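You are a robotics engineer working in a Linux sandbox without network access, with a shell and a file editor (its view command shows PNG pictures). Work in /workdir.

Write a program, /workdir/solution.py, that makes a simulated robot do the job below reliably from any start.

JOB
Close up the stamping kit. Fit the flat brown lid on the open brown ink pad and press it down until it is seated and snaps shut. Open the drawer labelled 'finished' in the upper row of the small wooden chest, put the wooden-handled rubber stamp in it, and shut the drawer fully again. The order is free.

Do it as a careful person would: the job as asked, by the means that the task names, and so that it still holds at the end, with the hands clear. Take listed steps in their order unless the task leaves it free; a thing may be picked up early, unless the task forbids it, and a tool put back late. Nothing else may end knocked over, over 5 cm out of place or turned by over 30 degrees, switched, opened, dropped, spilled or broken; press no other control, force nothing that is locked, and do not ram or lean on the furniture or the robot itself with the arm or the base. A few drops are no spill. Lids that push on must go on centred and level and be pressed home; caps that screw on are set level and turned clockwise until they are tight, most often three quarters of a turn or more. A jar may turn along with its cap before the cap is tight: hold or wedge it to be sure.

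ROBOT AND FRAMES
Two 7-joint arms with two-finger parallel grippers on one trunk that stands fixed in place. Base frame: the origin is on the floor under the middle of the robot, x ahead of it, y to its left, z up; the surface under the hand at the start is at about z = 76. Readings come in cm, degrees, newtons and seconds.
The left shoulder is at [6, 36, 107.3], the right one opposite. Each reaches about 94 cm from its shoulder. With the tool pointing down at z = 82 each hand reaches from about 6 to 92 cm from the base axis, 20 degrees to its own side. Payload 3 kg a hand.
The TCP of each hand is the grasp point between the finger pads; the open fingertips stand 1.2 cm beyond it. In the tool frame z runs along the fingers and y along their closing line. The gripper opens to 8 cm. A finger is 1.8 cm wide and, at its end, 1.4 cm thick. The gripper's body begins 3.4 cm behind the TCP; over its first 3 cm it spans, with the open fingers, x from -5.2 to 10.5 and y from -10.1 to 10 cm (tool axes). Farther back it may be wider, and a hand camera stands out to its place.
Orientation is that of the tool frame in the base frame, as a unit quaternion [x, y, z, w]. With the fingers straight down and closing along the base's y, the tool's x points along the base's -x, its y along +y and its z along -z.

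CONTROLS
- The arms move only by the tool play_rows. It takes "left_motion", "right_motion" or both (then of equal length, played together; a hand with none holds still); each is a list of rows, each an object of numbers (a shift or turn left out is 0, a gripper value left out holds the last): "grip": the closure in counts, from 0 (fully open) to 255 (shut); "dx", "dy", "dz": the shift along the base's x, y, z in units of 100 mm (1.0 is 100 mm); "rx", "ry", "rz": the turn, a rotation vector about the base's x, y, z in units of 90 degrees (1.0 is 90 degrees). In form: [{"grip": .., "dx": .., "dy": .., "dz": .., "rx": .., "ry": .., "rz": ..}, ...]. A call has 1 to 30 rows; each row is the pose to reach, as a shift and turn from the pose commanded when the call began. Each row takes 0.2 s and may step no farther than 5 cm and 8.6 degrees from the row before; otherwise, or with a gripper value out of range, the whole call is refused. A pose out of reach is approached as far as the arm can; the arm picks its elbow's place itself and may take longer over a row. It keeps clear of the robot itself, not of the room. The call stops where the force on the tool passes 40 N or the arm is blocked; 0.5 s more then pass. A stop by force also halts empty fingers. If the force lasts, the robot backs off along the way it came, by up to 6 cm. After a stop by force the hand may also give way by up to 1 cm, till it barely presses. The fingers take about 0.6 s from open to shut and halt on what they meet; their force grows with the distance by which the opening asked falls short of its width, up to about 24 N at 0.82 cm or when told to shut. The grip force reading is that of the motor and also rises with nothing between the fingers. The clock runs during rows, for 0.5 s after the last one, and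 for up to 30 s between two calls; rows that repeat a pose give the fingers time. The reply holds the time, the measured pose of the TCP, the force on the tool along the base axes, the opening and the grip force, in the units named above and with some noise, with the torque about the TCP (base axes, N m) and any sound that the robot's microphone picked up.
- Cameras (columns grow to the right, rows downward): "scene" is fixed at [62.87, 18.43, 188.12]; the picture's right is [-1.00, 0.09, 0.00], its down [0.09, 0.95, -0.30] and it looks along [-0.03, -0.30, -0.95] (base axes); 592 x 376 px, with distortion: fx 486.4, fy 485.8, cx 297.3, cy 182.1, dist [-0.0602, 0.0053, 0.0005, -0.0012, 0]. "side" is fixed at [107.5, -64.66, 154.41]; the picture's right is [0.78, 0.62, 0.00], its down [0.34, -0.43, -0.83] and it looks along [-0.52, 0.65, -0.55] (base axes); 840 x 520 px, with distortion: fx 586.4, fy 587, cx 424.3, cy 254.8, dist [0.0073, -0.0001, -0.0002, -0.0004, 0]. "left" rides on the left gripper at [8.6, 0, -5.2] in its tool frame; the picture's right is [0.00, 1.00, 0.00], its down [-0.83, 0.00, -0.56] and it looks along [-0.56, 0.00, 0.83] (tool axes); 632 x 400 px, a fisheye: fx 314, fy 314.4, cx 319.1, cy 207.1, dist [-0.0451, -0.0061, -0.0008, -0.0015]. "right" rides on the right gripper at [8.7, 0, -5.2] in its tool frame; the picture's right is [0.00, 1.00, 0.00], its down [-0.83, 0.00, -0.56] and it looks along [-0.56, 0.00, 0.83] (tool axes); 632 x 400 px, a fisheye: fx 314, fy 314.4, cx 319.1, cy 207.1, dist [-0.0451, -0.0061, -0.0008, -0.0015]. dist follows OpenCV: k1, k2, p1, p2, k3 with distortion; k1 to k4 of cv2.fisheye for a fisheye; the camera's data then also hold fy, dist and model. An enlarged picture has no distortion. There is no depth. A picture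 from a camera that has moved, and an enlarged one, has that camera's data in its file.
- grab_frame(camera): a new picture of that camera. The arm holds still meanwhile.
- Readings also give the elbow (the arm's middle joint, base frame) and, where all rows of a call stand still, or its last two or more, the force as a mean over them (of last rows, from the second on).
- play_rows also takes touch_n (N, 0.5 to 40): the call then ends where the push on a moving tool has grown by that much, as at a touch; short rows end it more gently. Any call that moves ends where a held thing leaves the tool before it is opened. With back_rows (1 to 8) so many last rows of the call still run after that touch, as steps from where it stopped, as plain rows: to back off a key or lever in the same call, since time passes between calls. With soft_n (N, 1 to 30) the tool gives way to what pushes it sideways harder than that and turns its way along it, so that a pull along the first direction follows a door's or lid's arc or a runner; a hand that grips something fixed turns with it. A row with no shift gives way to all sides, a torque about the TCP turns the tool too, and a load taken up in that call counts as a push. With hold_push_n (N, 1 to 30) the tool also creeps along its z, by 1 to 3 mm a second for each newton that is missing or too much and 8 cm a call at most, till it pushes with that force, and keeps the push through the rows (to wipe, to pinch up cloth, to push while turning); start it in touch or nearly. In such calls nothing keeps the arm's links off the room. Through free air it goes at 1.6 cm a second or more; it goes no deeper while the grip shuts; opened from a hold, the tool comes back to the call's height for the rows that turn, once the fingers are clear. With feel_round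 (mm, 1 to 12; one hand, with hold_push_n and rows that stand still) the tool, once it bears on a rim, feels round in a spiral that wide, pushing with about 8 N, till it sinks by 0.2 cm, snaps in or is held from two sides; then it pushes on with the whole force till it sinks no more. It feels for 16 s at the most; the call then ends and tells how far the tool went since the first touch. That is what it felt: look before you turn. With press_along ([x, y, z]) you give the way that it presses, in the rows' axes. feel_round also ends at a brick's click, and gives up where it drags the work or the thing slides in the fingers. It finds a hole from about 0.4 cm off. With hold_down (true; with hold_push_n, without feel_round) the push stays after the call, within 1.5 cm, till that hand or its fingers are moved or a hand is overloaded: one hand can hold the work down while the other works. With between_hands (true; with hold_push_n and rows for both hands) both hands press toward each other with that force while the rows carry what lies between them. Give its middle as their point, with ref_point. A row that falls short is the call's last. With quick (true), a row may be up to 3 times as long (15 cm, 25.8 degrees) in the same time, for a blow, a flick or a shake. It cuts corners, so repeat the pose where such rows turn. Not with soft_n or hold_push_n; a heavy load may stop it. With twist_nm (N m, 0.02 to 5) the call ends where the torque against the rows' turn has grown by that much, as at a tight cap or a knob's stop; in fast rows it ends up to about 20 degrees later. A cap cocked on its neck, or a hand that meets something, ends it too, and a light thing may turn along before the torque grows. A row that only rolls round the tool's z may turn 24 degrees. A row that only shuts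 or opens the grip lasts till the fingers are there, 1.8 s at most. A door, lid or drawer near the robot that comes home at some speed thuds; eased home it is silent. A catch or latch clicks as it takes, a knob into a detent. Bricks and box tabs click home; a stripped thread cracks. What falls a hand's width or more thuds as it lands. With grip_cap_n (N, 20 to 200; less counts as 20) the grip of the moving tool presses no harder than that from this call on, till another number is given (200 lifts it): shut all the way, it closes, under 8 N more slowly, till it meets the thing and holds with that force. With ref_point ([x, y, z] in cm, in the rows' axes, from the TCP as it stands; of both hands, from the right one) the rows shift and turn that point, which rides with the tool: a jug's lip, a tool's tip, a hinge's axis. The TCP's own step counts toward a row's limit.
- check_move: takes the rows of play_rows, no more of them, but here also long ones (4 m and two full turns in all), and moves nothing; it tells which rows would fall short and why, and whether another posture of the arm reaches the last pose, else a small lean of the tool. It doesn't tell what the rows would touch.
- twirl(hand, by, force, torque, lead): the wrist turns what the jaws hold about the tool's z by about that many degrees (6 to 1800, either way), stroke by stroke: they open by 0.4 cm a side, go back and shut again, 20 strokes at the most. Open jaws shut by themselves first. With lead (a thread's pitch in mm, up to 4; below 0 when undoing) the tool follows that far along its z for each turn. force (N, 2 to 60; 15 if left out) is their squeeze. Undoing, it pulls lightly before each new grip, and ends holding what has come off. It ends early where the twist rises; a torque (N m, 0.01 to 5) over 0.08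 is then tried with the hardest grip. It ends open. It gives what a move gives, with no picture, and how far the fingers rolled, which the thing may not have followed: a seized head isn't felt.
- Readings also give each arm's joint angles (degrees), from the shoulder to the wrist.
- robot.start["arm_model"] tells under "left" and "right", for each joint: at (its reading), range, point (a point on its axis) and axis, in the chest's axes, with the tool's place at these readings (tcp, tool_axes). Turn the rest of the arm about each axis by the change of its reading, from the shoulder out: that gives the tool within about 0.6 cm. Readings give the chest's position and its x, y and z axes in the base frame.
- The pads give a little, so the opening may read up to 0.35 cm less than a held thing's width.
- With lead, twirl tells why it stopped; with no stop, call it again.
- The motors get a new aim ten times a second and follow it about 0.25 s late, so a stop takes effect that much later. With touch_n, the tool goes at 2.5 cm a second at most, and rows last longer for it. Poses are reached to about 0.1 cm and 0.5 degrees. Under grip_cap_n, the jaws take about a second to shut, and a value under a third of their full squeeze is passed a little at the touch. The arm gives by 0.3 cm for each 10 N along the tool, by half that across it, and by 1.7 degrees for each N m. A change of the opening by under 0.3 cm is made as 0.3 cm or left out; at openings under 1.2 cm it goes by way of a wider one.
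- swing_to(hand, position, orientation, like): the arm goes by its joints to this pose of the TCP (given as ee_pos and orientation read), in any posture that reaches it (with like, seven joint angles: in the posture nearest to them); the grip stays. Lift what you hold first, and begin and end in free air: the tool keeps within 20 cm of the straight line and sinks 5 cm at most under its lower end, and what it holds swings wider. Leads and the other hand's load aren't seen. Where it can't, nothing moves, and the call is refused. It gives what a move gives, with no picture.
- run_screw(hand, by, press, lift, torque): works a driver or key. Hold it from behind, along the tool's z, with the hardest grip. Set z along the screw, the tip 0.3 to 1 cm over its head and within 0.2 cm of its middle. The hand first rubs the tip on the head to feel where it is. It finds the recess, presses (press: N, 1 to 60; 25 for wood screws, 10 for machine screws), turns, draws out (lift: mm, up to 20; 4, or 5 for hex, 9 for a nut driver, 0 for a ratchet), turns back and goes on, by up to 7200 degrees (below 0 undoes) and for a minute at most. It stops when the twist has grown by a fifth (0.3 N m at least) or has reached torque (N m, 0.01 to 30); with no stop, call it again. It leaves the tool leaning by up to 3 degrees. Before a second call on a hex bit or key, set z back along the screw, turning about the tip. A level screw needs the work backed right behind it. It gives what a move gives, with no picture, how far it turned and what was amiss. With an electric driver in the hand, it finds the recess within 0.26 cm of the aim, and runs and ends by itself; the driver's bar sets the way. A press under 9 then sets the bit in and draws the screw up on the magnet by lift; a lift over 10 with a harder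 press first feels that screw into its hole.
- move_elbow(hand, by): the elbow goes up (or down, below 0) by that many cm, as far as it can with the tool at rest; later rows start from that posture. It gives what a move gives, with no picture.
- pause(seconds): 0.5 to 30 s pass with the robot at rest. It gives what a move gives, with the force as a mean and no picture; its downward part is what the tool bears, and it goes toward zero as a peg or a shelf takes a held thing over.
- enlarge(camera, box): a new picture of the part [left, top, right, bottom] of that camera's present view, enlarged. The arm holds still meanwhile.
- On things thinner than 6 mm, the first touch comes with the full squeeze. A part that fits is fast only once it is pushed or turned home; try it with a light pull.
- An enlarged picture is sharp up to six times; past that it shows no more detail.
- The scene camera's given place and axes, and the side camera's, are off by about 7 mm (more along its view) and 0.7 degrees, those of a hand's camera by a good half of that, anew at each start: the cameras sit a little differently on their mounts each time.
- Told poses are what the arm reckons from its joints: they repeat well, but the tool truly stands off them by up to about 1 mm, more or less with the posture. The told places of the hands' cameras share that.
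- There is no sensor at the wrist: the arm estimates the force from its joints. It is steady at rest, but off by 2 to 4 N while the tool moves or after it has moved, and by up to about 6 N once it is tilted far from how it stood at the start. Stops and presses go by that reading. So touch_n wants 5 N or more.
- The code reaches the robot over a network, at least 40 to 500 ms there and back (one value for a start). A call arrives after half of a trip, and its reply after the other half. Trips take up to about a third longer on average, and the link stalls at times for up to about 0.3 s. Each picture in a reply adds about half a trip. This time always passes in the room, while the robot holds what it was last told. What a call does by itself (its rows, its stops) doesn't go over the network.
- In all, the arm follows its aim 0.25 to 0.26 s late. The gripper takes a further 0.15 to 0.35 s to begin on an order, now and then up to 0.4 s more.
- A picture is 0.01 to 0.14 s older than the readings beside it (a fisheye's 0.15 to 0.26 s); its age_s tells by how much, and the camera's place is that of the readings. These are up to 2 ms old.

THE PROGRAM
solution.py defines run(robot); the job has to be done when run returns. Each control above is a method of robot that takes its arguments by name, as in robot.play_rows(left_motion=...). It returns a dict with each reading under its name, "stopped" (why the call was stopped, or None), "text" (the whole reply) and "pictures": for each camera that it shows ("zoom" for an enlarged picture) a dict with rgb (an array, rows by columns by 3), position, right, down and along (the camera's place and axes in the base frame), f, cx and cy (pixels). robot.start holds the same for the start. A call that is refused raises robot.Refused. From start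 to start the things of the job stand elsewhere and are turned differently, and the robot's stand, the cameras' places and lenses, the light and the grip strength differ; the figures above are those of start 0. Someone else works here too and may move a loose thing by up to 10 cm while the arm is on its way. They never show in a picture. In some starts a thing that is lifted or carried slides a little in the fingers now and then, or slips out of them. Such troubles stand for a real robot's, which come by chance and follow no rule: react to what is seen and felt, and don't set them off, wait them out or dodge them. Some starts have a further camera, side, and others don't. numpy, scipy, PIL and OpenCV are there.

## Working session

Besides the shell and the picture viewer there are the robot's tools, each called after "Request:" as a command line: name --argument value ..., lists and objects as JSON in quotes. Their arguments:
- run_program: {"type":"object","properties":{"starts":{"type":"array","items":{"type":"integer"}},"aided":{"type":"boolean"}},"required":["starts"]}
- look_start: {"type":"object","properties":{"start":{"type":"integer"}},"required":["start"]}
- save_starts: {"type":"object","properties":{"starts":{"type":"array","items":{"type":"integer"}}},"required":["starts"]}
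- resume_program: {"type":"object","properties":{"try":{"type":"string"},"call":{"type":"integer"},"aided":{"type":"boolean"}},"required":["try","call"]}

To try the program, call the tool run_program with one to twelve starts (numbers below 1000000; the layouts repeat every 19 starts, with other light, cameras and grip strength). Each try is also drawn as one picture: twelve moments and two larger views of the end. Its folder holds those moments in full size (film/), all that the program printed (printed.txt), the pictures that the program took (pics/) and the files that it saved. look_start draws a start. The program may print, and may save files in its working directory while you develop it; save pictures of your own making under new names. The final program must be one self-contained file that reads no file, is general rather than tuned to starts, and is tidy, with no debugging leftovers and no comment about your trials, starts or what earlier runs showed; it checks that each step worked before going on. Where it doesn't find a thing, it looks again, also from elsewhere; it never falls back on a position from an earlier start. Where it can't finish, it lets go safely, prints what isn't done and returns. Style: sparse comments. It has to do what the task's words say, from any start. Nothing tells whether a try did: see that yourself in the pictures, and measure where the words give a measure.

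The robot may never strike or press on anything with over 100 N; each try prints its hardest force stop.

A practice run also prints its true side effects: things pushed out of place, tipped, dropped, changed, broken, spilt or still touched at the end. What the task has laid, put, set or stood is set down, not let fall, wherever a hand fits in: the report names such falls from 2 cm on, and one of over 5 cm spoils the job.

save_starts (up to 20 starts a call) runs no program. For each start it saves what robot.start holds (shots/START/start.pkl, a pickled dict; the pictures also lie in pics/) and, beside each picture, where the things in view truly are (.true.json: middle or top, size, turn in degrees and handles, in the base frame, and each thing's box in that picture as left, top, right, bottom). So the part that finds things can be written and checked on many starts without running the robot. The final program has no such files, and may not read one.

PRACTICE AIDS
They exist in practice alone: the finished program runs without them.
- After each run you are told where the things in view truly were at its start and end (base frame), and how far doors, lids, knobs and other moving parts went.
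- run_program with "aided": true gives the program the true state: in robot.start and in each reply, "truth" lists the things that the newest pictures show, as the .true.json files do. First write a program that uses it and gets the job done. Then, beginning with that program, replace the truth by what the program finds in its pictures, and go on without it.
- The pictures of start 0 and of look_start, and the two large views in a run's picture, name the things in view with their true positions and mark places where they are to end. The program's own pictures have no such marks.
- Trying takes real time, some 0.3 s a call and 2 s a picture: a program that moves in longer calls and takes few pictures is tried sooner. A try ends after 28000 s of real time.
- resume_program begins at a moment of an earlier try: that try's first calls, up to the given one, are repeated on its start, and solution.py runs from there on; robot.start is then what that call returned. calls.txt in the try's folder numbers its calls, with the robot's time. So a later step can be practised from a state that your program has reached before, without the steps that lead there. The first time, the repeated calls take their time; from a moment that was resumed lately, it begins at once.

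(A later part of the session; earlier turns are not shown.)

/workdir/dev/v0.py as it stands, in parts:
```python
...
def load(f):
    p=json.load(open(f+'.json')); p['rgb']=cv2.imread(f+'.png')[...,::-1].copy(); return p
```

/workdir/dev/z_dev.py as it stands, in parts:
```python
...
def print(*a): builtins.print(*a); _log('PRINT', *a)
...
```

View /workdir/runs/020_start204/film.png

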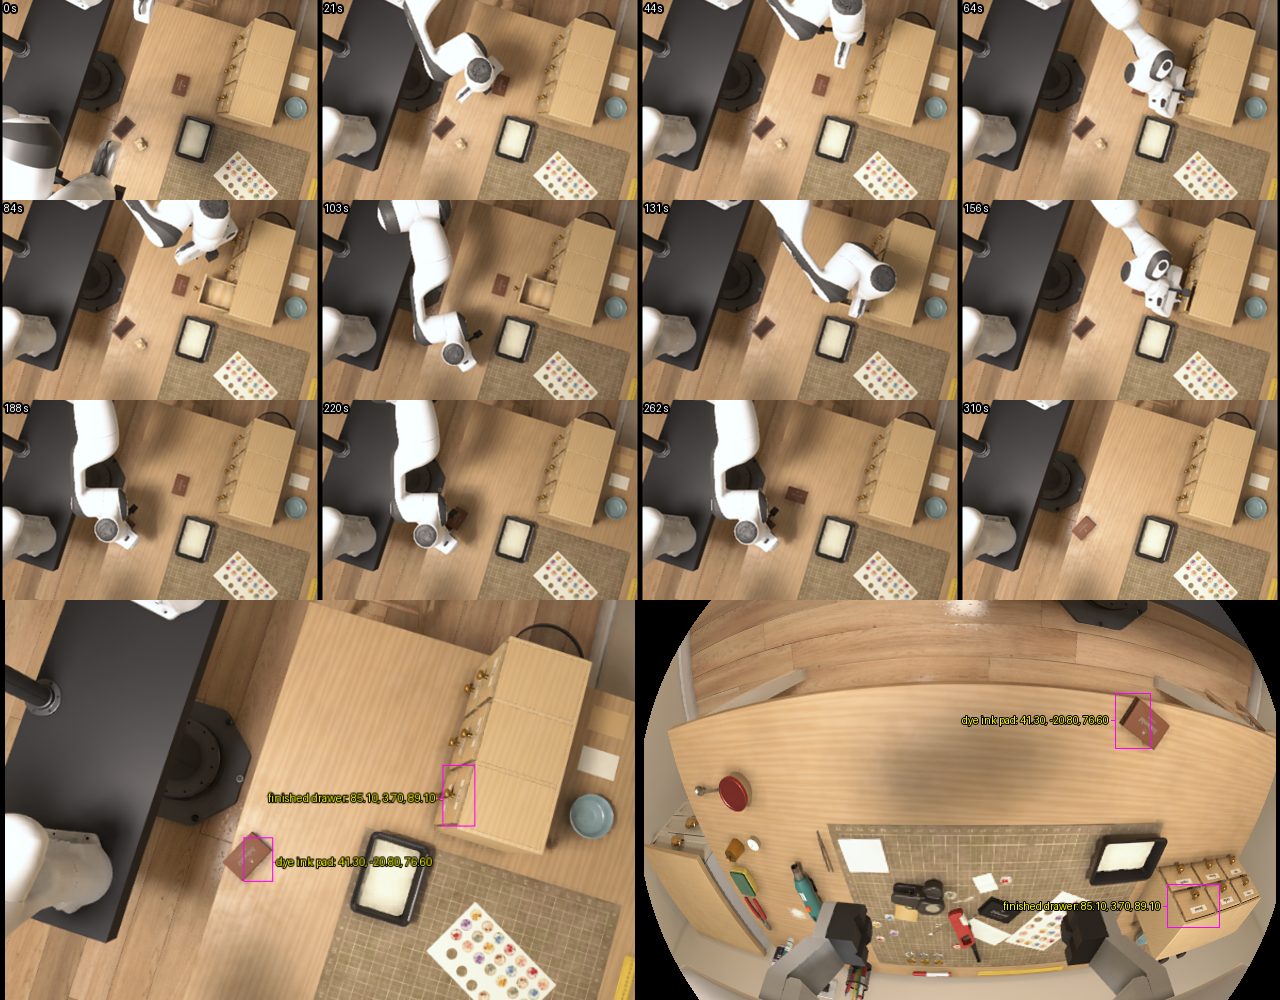

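```bash
cd /workdir; cat > dev/lastpics.py <<'EOF'
import sys, glob, os, cv2, numpy as np
ds = sorted(glob.glob('/workdir/runs/'+sys.argv[1]))
tiles=[]
for d in ds:
    p = sorted(glob.glob(d+'/pics/*.png'), key=lambda f:int(os.path.basename(f).split('_')[0]))[-1]
    im = cv2.imread(p)[40:260,170:470]
    im = cv2.resize(im,None,fx=1.25,fy=1.25,interpolation=cv2.INTER_CUBIC)
    cv2.putText(im,d.split('start')[-1],(5,22),0,.7,(0,255,255),2); tiles.append(im)
while len(tiles)%4: tiles.append(tiles[0]*0)
cv2.imwrite('/workdir/tmp/'+sys.argv[2],np.vstack([np.hstack(tiles[i:i+4]) for i in range(0,len(tiles),4)]))
EOF
python3 dev/lastpics.py '020_*' last020.png; cat runs/020_*/printed.txt
```

```text
putting the stamp in the drawer: the stamp is no longer between the fingers
closing the ink pad: the lid slipped out of the fingers
closing the ink pad: the lid slipped out of the fingers
```

View /workdir/tmp/last020.png

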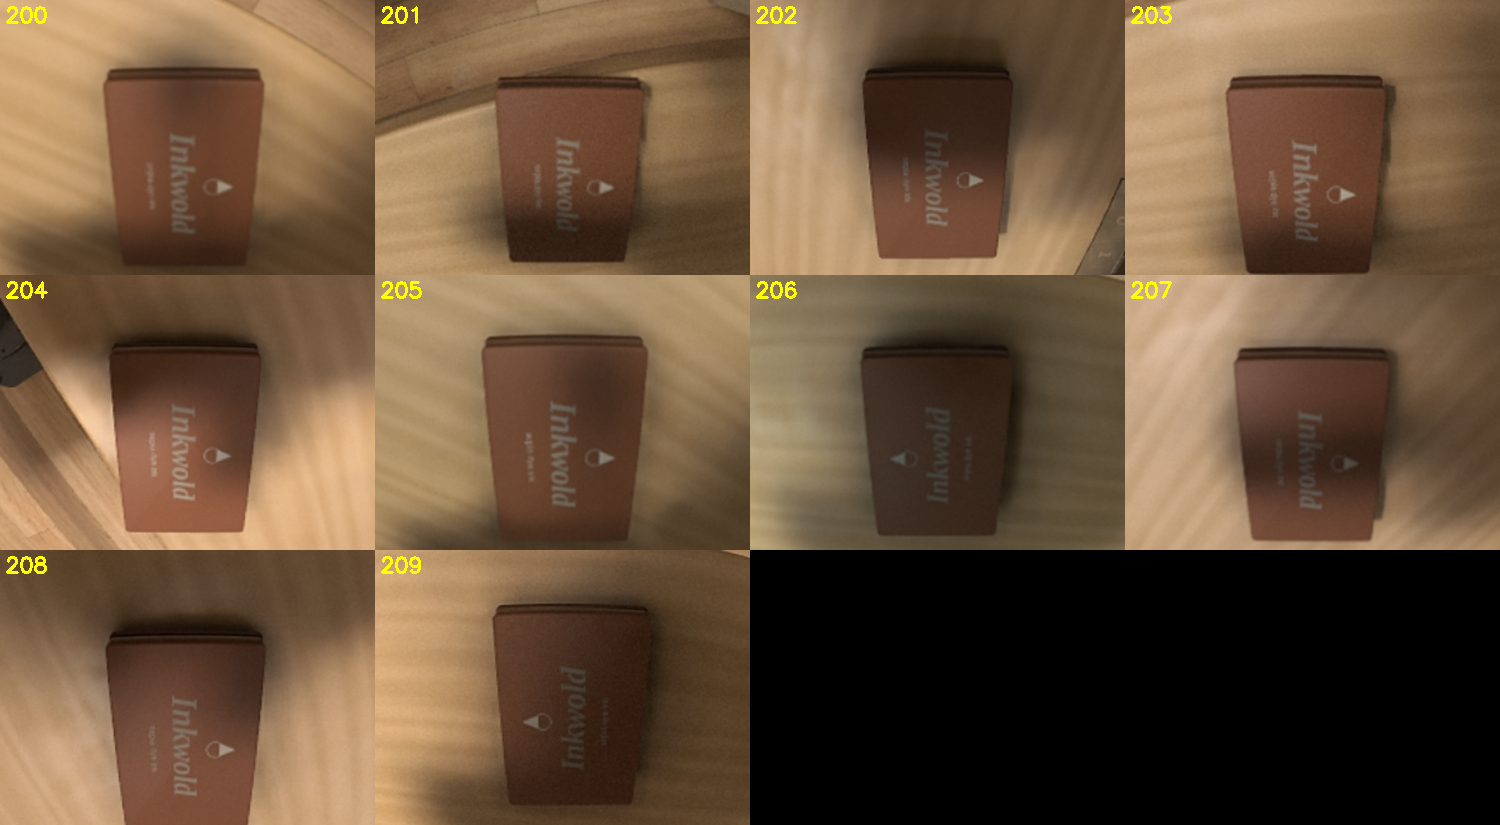

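Request:
run_program --starts '[210,211,212,213,214,215,216,217,218,219,220,221]' --aided false

```text
start 210: the program ran to its end; ended at 413 s after 200 calls; force stops 0; side effects: none; picture: runs/021_start210/film.png
truly, at the start (base frame, cm): dye ink pad middle [49.4, -2.5, 76.6], turned 159.0 degrees; finished drawer middle [90.1, 8.7, 89.1], slid to 0.0 (shut 0.0, open 12.0); rubber stamp middle [65.6, -15.8, 78.9], turned 65.0 degrees
truly, at the end (base frame, cm): dye ink pad middle [49.6, -2.5, 76.6], turned 159.0 degrees; finished drawer middle [90.1, 8.7, 89.1], slid to -0.0 (shut 0.0, open 12.0); rubber stamp middle [89.4, 8.7, 90.1], turned 97.0 degrees
truly, parts that move: finished drawer slides from 0 (shut) to 120 (open) mm: 0 at the start, 0 to 117.4 on the way, -0 at the end; magnets drawer slides from 0 (shut) to 120 (open) mm: 0 at the start, 0 to 0 on the way, 0 at the end; circles drawer slides from 0 (shut) to 120 (open) mm: 0 at the start, 0 to 0 on the way, 0 at the end; domes drawer slides from 0 (shut) to 120 (open) mm: 0 at the start, 0 to 0 on the way, 0 at the end; rings drawer slides from 0 (shut) to 120 (open) mm: 0 at the start, 0 to 0.1 on the way, 0.1 at the end; caps drawer slides from 0 (shut) to 120 (open) mm: 0 at the start, 0 to 0.1 on the way, 0.1 at the end
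putting the stamp in the drawer: the stamp slipped out of the fingers
closing the ink pad: the lid slipped out of the fingers
closing the ink pad: the lid slipped out of the fingers
closing the ink pad: the lid slipped out of the fingers

start 211: the program ran to its end; ended at 230 s after 104 calls; force stops 0; side effects: none; picture: runs/021_start211/film.png
truly, at the start (base frame, cm): dye ink pad middle [36.6, 14.4, 76.6], turned 39.0 degrees; finished drawer middle [80.1, 13.7, 89.1], slid to 0.0 (shut 0.0, open 12.0); rubber stamp middle [34.3, -24.2, 78.9], turned -15.0 degrees
truly, at the end (base frame, cm): dye ink pad middle [36.6, 14.4, 76.6], turned 39.0 degrees; finished drawer middle [80.2, 13.6, 89.1], slid to -0.0 (shut 0.0, open 12.0); rubber stamp middle [79.1, 13.4, 90.1], turned 91.0 degrees
truly, parts that move: finished drawer slides from 0 (shut) to 120 (open) mm: 0 at the start, 0 to 117.6 on the way, -0 at the end; circles drawer slides from 0 (shut) to 120 (open) mm: 0 at the start, 0 to 0 on the way, 0 at the end; rings drawer slides from 0 (shut) to 120 (open) mm: 0 at the start, 0 to 0.4 on the way, 0.4 at the end; magnets drawer slides from 0 (shut) to 120 (open) mm: 0 at the start, 0 to 0 on the way, 0 at the end; domes drawer slides from 0 (shut) to 120 (open) mm: 0 at the start, 0 to 0.1 on the way, 0.1 at the end; caps drawer slides from 0 (shut) to 120 (open) mm: 0 at the start, 0 to 0.3 on the way, 0.3 at the end

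start 212: the program ran to its end; ended at 239 s after 116 calls; force stops 0; side effects: none; picture: runs/021_start212/film.png
truly, at the start (base frame, cm): dye ink pad middle [43.9, -21.3, 76.6], turned -81.0 degrees; finished drawer middle [80.1, 13.7, 89.1], slid to 0.0 (shut 0.0, open 12.0); rubber stamp middle [44.9, -3.8, 78.9], turned -95.0 degrees; finished drawer tray top [81.4, 13.7, 87.1], turned -90.0 degrees
truly, at the end (base frame, cm): dye ink pad middle [43.9, -21.4, 76.6], turned -81.0 degrees; finished drawer middle [80.1, 13.7, 89.1], slid to -0.0 (shut 0.0, open 12.0); rubber stamp middle [79.4, 13.6, 90.1], turned -90.0 degrees
truly, parts that move: finished drawer slides from 0 (shut) to 120 (open) mm: 0 at the start, 0 to 117.6 on the way, -0 at the end; circles drawer slides from 0 (shut) to 120 (open) mm: 0 at the start, 0 to 0 on the way, 0 at the end; rings drawer slides from 0 (shut) to 120 (open) mm: 0 at the start, 0 to 0.1 on the way, 0.1 at the end; magnets drawer slides from 0 (shut) to 120 (open) mm: 0 at the start, 0 to 0.1 on the way, 0 at the end; domes drawer slides from 0 (shut) to 120 (open) mm: 0 at the start, 0 to 0 on the way, 0 at the end; caps drawer slides from 0 (shut) to 120 (open) mm: 0 at the start, 0 to 0.1 on the way, 0.1 at the end
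putting the stamp in the drawer: the stamp slipped out of the fingers

start 213: the program ran to its end; ended at 216 s after 101 calls; force stops 0; side effects: none; picture: runs/021_start213/film.png
truly, at the start (base frame, cm): dye ink pad middle [46.1, -12.3, 76.6], turned -24.0 degrees; finished drawer middle [85.1, 13.7, 89.1], slid to 0.0 (shut 0.0, open 12.0); rubber stamp middle [50.4, -24.6, 78.9], turned -127.0 degrees
truly, at the end (base frame, cm): dye ink pad middle [46.0, -12.4, 76.6], turned -25.0 degrees; finished drawer middle [85.1, 13.7, 89.1], slid to -0.0 (shut 0.0, open 12.0); rubber stamp middle [84.2, 13.7, 90.1], turned -81.0 degrees
truly, parts that move: finished drawer slides from 0 (shut) to 120 (open) mm: 0 at the start, 0 to 117.7 on the way, -0 at the end; circles drawer slides from 0 (shut) to 120 (open) mm: 0 at the start, 0 to 0 on the way, 0 at the end; magnets drawer slides from 0 (shut) to 120 (open) mm: 0 at the start, 0 to 0 on the way, 0 at the end; domes drawer slides from 0 (shut) to 120 (open) mm: 0 at the start, 0 to 0 on the way, 0 at the end; rings drawer slides from 0 (shut) to 120 (open) mm: 0 at the start, 0 to 0 on the way, 0 at the end; caps drawer slides from 0 (shut) to 120 (open) mm: 0 at the start, 0 to 0 on the way, 0 at the end

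start 214: the program ran to its end; ended at 245 s after 102 calls; force stops 0; side effects: none; picture: runs/021_start214/film.png
truly, at the start (base frame, cm): dye ink pad middle [41.0, -7.1, 76.6], turned 75.0 degrees; finished drawer middle [80.1, 8.7, 89.1], slid to 0.0 (shut 0.0, open 12.0); rubber stamp middle [40.5, -20.9, 78.9], turned -90.0 degrees; finished drawer tray top [81.4, 8.7, 87.1], turned -90.0 degrees; circles drawer middle [80.1, 21.5, 89.1], slid to 0.0 (shut 0.0, open 12.0); rings drawer middle [80.1, 34.3, 89.1], slid to 0.0 (shut 0.0, open 12.0)
truly, at the end (base frame, cm): dye ink pad middle [41.0, -7.2, 76.6], turned 76.0 degrees; finished drawer middle [80.1, 8.7, 89.1], slid to -0.0 (shut 0.0, open 12.0); rubber stamp middle [79.3, 8.7, 90.1], turned -90.0 degrees
truly, parts that move: finished drawer slides from 0 (shut) to 120 (open) mm: 0 at the start, 0 to 116.6 on the way, -0 at the end; circles drawer slides from 0 (shut) to 120 (open) mm: 0 at the start, 0 to 0 on the way, 0 at the end; rings drawer slides from 0 (shut) to 120 (open) mm: 0 at the start, 0 to 0 on the way, 0 at the end; magnets drawer slides from 0 (shut) to 120 (open) mm: 0 at the start, 0 to 0.2 on the way, 0.2 at the end; domes drawer slides from 0 (shut) to 120 (open) mm: 0 at the start, 0 to 0 on the way, 0 at the end; caps drawer slides from 0 (shut) to 120 (open) mm: 0 at the start, 0 to 0 on the way, 0 at the end

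start 215: the program ran to its end; ended at 233 s after 107 calls; force stops 0; side effects: none; picture: runs/021_start215/film.png
truly, at the start (base frame, cm): dye ink pad middle [46.7, 12.2, 76.6], turned -163.0 degrees; finished drawer middle [85.1, 13.7, 89.1], slid to 0.0 (shut 0.0, open 12.0); rubber stamp middle [48.1, -18.4, 78.9], turned 135.0 degrees
truly, at the end (base frame, cm): dye ink pad middle [46.8, 12.2, 76.6], turned -163.0 degrees; finished drawer middle [85.1, 13.7, 89.1], slid to -0.0 (shut 0.0, open 12.0); rubber stamp middle [84.4, 13.6, 90.1], turned -85.0 degrees
truly, parts that move: finished drawer slides from 0 (shut) to 120 (open) mm: 0 at the start, 0 to 118 on the way, -0 at the end; circles drawer slides from 0 (shut) to 120 (open) mm: 0 at the start, 0 to 0 on the way, 0 at the end; magnets drawer slides from 0 (shut) to 120 (open) mm: 0 at the start, 0 to 0 on the way, 0 at the end; domes drawer slides from 0 (shut) to 120 (open) mm: 0 at the start, 0 to 0 on the way, 0 at the end; rings drawer slides from 0 (shut) to 120 (open) mm: 0 at the start, 0 to 0.1 on the way, 0.1 at the end; caps drawer slides from 0 (shut) to 120 (open) mm: 0 at the start, 0 to 0 on the way, 0 at the end

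start 216: the program ran to its end; ended at 220 s after 102 calls; force stops 0; side effects: none; picture: runs/021_start216/film.png
truly, at the start (base frame, cm): dye ink pad middle [55.8, -8.9, 76.6], turned 116.0 degrees; finished drawer middle [90.1, 3.7, 89.1], slid to 0.0 (shut 0.0, open 12.0); rubber stamp middle [44.6, -25.8, 78.9], turned 158.0 degrees
truly, at the end (base frame, cm): dye ink pad middle [55.8, -8.9, 76.6], turned 116.0 degrees; finished drawer middle [90.2, 3.6, 89.1], slid to -0.0 (shut 0.0, open 12.0); rubber stamp middle [89.3, 3.4, 90.1], turned -94.0 degrees
truly, parts that move: finished drawer slides from 0 (shut) to 120 (open) mm: 0 at the start, 0 to 118.2 on the way, -0 at the end; magnets drawer slides from 0 (shut) to 120 (open) mm: 0 at the start, 0 to 0 on the way, 0 at the end; circles drawer slides from 0 (shut) to 120 (open) mm: 0 at the start, 0 to 0 on the way, 0 at the end; domes drawer slides from 0 (shut) to 120 (open) mm: 0 at the start, 0 to 0 on the way, 0 at the end; rings drawer slides from 0 (shut) to 120 (open) mm: 0 at the start, 0 to 0.4 on the way, 0.4 at the end; caps drawer slides from 0 (shut) to 120 (open) mm: 0 at the start, 0 to 0.3 on the way, 0.3 at the end

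start 217: the program ran to its end; ended at 244 s after 104 calls; force stops 0; side effects: none; picture: runs/021_start217/film.png
truly, at the start (base frame, cm): dye ink pad middle [47.1, -14.4, 76.6], turned -140.0 degrees; finished drawer middle [85.1, 3.7, 89.1], slid to 0.0 (shut 0.0, open 12.0); rubber stamp middle [57.2, -6.6, 78.9], turned 114.0 degrees
truly, at the end (base frame, cm): dye ink pad middle [47.1, -14.4, 76.6], turned -140.0 degrees; finished drawer middle [85.1, 3.7, 89.1], slid to -0.0 (shut 0.0, open 12.0); rubber stamp middle [84.3, 3.7, 90.1], turned 91.0 degrees
truly, parts that move: finished drawer slides from 0 (shut) to 120 (open) mm: 0 at the start, 0 to 117.6 on the way, -0 at the end; circles drawer slides from 0 (shut) to 120 (open) mm: 0 at the start, 0 to 0 on the way, 0 at the end; rings drawer slides from 0 (shut) to 120 (open) mm: 0 at the start, 0 to 0 on the way, 0 at the end; magnets drawer slides from 0 (shut) to 120 (open) mm: 0 at the start, 0 to 0 on the way, 0 at the end; domes drawer slides from 0 (shut) to 120 (open) mm: 0 at the start, 0 to 0 on the way, 0 at the end; caps drawer slides from 0 (shut) to 120 (open) mm: 0 at the start, 0 to 0.1 on the way, 0.1 at the end

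start 218: the program ran to its end; ended at 231 s after 102 calls; force stops 0; side effects: none; picture: runs/021_start218/film.png
truly, at the start (base frame, cm): dye ink pad middle [47.2, -16.4, 76.6], turned 92.0 degrees; finished drawer middle [85.1, 13.7, 89.1], slid to 0.0 (shut 0.0, open 12.0); rubber stamp middle [41.0, -1.1, 78.9], turned 66.0 degrees; finished drawer tray top [86.4, 13.7, 87.1], turned -90.0 degrees
truly, at the end (base frame, cm): dye ink pad middle [47.4, -16.5, 76.6], turned 93.0 degrees; finished drawer middle [85.2, 13.7, 89.1], slid to -0.0 (shut 0.0, open 12.0); rubber stamp middle [84.2, 13.7, 90.1], turned 90.0 degrees; finished drawer tray top [86.4, 13.7, 87.1], turned -90.0 degrees
truly, parts that move: finished drawer slides from 0 (shut) to 120 (open) mm: 0 at the start, 0 to 117.4 on the way, -0 at the end; circles drawer slides from 0 (shut) to 120 (open) mm: 0 at the start, 0 to 0 on the way, 0 at the end; magnets drawer slides from 0 (shut) to 120 (open) mm: 0 at the start, 0 to 0.1 on the way, 0.1 at the end; domes drawer slides from 0 (shut) to 120 (open) mm: 0 at the start, 0 to 0 on the way, 0 at the end; rings drawer slides from 0 (shut) to 120 (open) mm: 0 at the start, 0 to 0 on the way, 0 at the end; caps drawer slides from 0 (shut) to 120 (open) mm: 0 at the start, 0 to 0 on the way, 0 at the end

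start 219: the program ran to its end; ended at 262 s after 109 calls; force stops 0; side effects: none; picture: runs/021_start219/film.png
truly, at the start (base frame, cm): dye ink pad middle [44.5, -12.5, 76.6], turned 26.0 degrees; finished drawer middle [85.1, 13.7, 89.1], slid to 0.0 (shut 0.0, open 12.0); rubber stamp middle [52.8, 0.7, 78.9], turned -120.0 degrees
truly, at the end (base frame, cm): dye ink pad middle [44.6, -12.5, 76.6], turned 26.0 degrees; finished drawer middle [85.1, 13.7, 89.1], slid to -0.0 (shut 0.0, open 12.0); rubber stamp middle [84.3, 13.6, 90.1], turned -90.0 degrees
truly, parts that move: finished drawer slides from 0 (shut) to 120 (open) mm: 0 at the start, 0 to 117.6 on the way, -0 at the end; circles drawer slides from 0 (shut) to 120 (open) mm: 0 at the start, 0 to 0 on the way, 0 at the end; magnets drawer slides from 0 (shut) to 120 (open) mm: 0 at the start, 0 to 0 on the way, 0 at the end; domes drawer slides from 0 (shut) to 120 (open) mm: 0 at the start, 0 to 0 on the way, 0 at the end; rings drawer slides from 0 (shut) to 120 (open) mm: 0 at the start, 0 to 0.1 on the way, 0.1 at the end; caps drawer slides from 0 (shut) to 120 (open) mm: 0 at the start, 0 to 0.1 on the way, 0.1 at the end
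putting the stamp in the drawer: the stamp is no longer between the fingers

start 220: the program ran to its end; ended at 226 s after 101 calls; force stops 0; side effects: none; picture: runs/021_start220/film.png
truly, at the start (base frame, cm): dye ink pad middle [36.0, 1.6, 76.6], turned 167.0 degrees; finished drawer middle [80.1, 8.7, 89.1], slid to 0.0 (shut 0.0, open 12.0); rubber stamp middle [39.9, -14.6, 78.9], turned -1.0 degrees
truly, at the end (base frame, cm): dye ink pad middle [36.0, 1.6, 76.6], turned 167.0 degrees; finished drawer middle [80.1, 8.7, 89.1], slid to -0.0 (shut 0.0, open 12.0); rubber stamp middle [79.1, 8.7, 90.1], turned 90.0 degrees
truly, parts that move: finished drawer slides from 0 (shut) to 120 (open) mm: 0 at the start, 0 to 115.7 on the way, -0 at the end; circles drawer slides from 0 (shut) to 120 (open) mm: 0 at the start, 0 to 0 on the way, 0 at the end; rings drawer slides from 0 (shut) to 120 (open) mm: 0 at the start, 0 to 0 on the way, 0 at the end; magnets drawer slides from 0 (shut) to 120 (open) mm: 0 at the start, 0 to 0 on the way, 0 at the end; domes drawer slides from 0 (shut) to 120 (open) mm: 0 at the start, 0 to 0 on the way, 0 at the end; caps drawer slides from 0 (shut) to 120 (open) mm: 0 at the start, 0 to 0.1 on the way, 0.1 at the end

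start 221: the program ran to its end; ended at 307 s after 144 calls; force stops 0; side effects: none; picture: runs/021_start221/film.png
truly, at the start (base frame, cm): dye ink pad middle [54.8, -8.1, 76.6], turned -79.0 degrees; finished drawer middle [85.1, 3.7, 89.1], slid to 0.0 (shut 0.0, open 12.0); rubber stamp middle [56.5, -38.0, 78.9], turned 39.0 degrees
truly, at the end (base frame, cm): dye ink pad middle [54.8, -8.1, 76.6], turned -79.0 degrees; finished drawer middle [85.2, 3.6, 89.1], slid to -0.0 (shut 0.0, open 12.0); rubber stamp middle [84.1, 3.6, 90.1], turned 90.0 degrees
truly, parts that move: finished drawer slides from 0 (shut) to 120 (open) mm: 0 at the start, 0 to 117.4 on the way, -0 at the end; circles drawer slides from 0 (shut) to 120 (open) mm: 0 at the start, 0 to 0 on the way, 0 at the end; rings drawer slides from 0 (shut) to 120 (open) mm: 0 at the start, 0 to 0.2 on the way, 0.2 at the end; magnets drawer slides from 0 (shut) to 120 (open) mm: 0 at the start, 0 to 0 on the way, 0 at the end; domes drawer slides from 0 (shut) to 120 (open) mm: 0 at the start, 0 to 0 on the way, 0 at the end; caps drawer slides from 0 (shut) to 120 (open) mm: 0 at the start, 0 to 0.1 on the way, 0.1 at the end; punch lever turns from 0 (shut) to 14 (open) degrees: -0 at the start, -0 to -0 on the way, -0 at the end; lighter safety switch slides from 0 (shut) to 5 (open) mm: 0 at the start, 0 to 0 on the way, 0 at the end
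putting the stamp in the drawer: the stamp is no longer between the fingers
```

```bash
cd /workdir; python3 dev/lastpics.py '021_*' last021.png
```

```text
(no output)
```

View /workdir/tmp/last021.png

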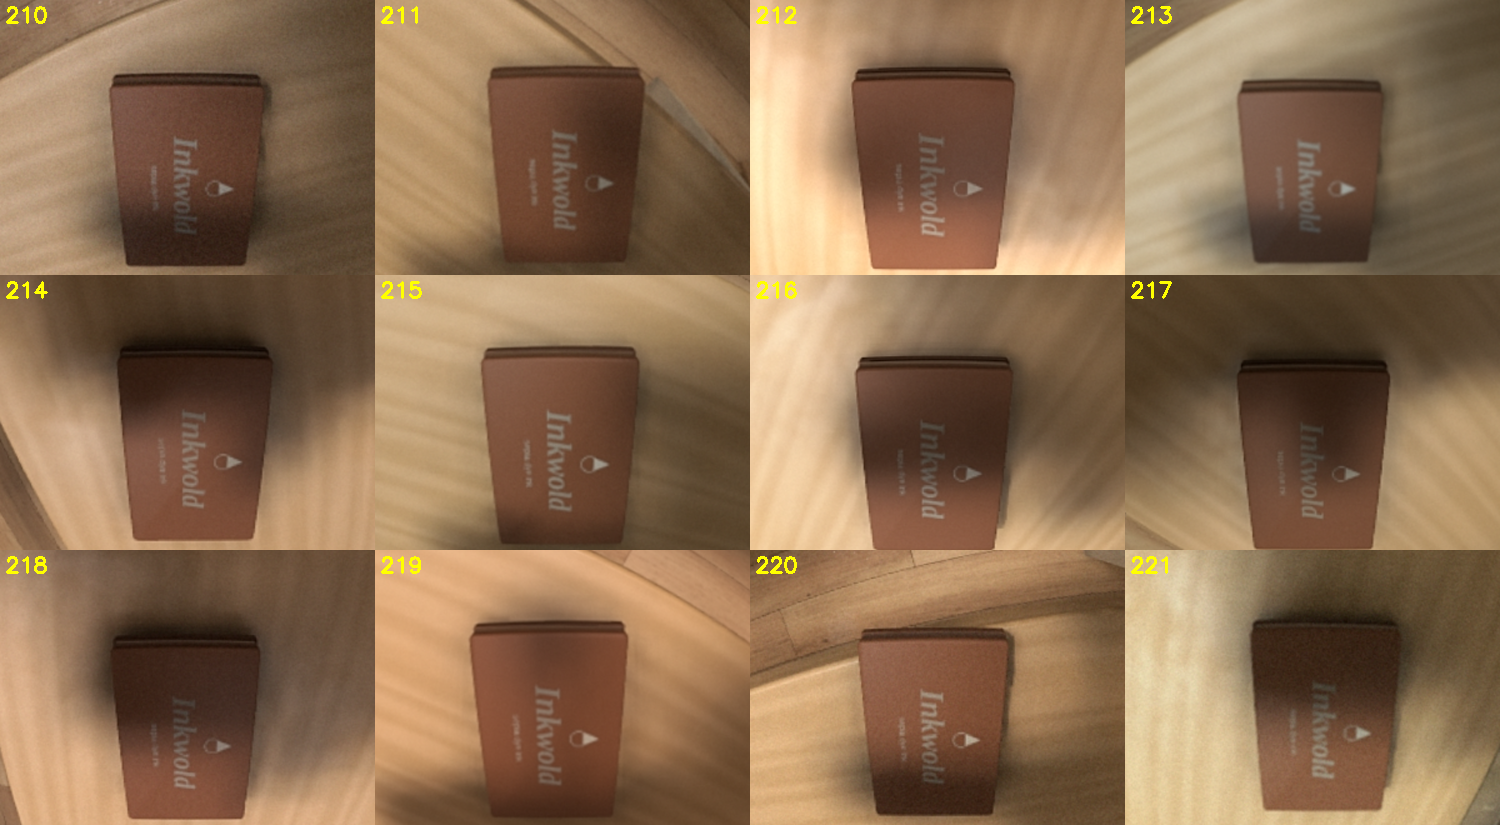

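```bash
cd /workdir; python3 - <<'EOF'
import glob, os, json, cv2, numpy as np
rows=[]
for d in ('020_start202','021_start219','021_start221'):
    ps = sorted(glob.glob(f'runs/{d}/pics/*.png'), key=lambda f:int(os.path.basename(f).split('_')[0]))
    info=[(p,json.load(open(p[:-3]+'json'))) for p in ps]
    z=[round(j['position'][2],1) for _,j in info]
    k=[i for i,(p,j) in enumerate(info) if abs(j['position'][2]-(76+5.3+2.8+5.2))<0.4 and 'zoom' not in p]
    print(d,[(os.path.basename(info[i][0]),np.round(info[i][1]['position'],1).tolist()) for i in k])
    sel=[]
    for i in k: sel+= [i-1,i]
    t=[]
    for i in sel[:6]:
        im=cv2.resize(cv2.imread(info[i][0])[:, 116:516],(250,250)); cv2.putText(im,d[-3:]+' '+os.path.basename(info[i][0])[:-4],(3,16),0,.5,(0,255,255),1); t.append(im)
    while len(t)<6: t.append(t[0]*0)
    rows.append(np.hstack(t))
cv2.imwrite('tmp/moved.png',np.vstack(rows))
EOF
```

```text
020_start202 [('053_right.png', [51.1, -31.2, 89.2]), ('097_left.png', [39.9, 2.5, 89.4]), ('107_left.png', [31.1, -1.0, 89.3])]
021_start219 [('059_left.png', [45.0, 5.1, 89.3]), ('069_left.png', [39.2, 5.2, 89.4])]
021_start221 [('052_right.png', [50.9, -31.2, 89.2]), ('069_right.png', [51.1, -24.9, 89.2]), ('112_left.png', [39.2, 2.8, 89.4])]
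```

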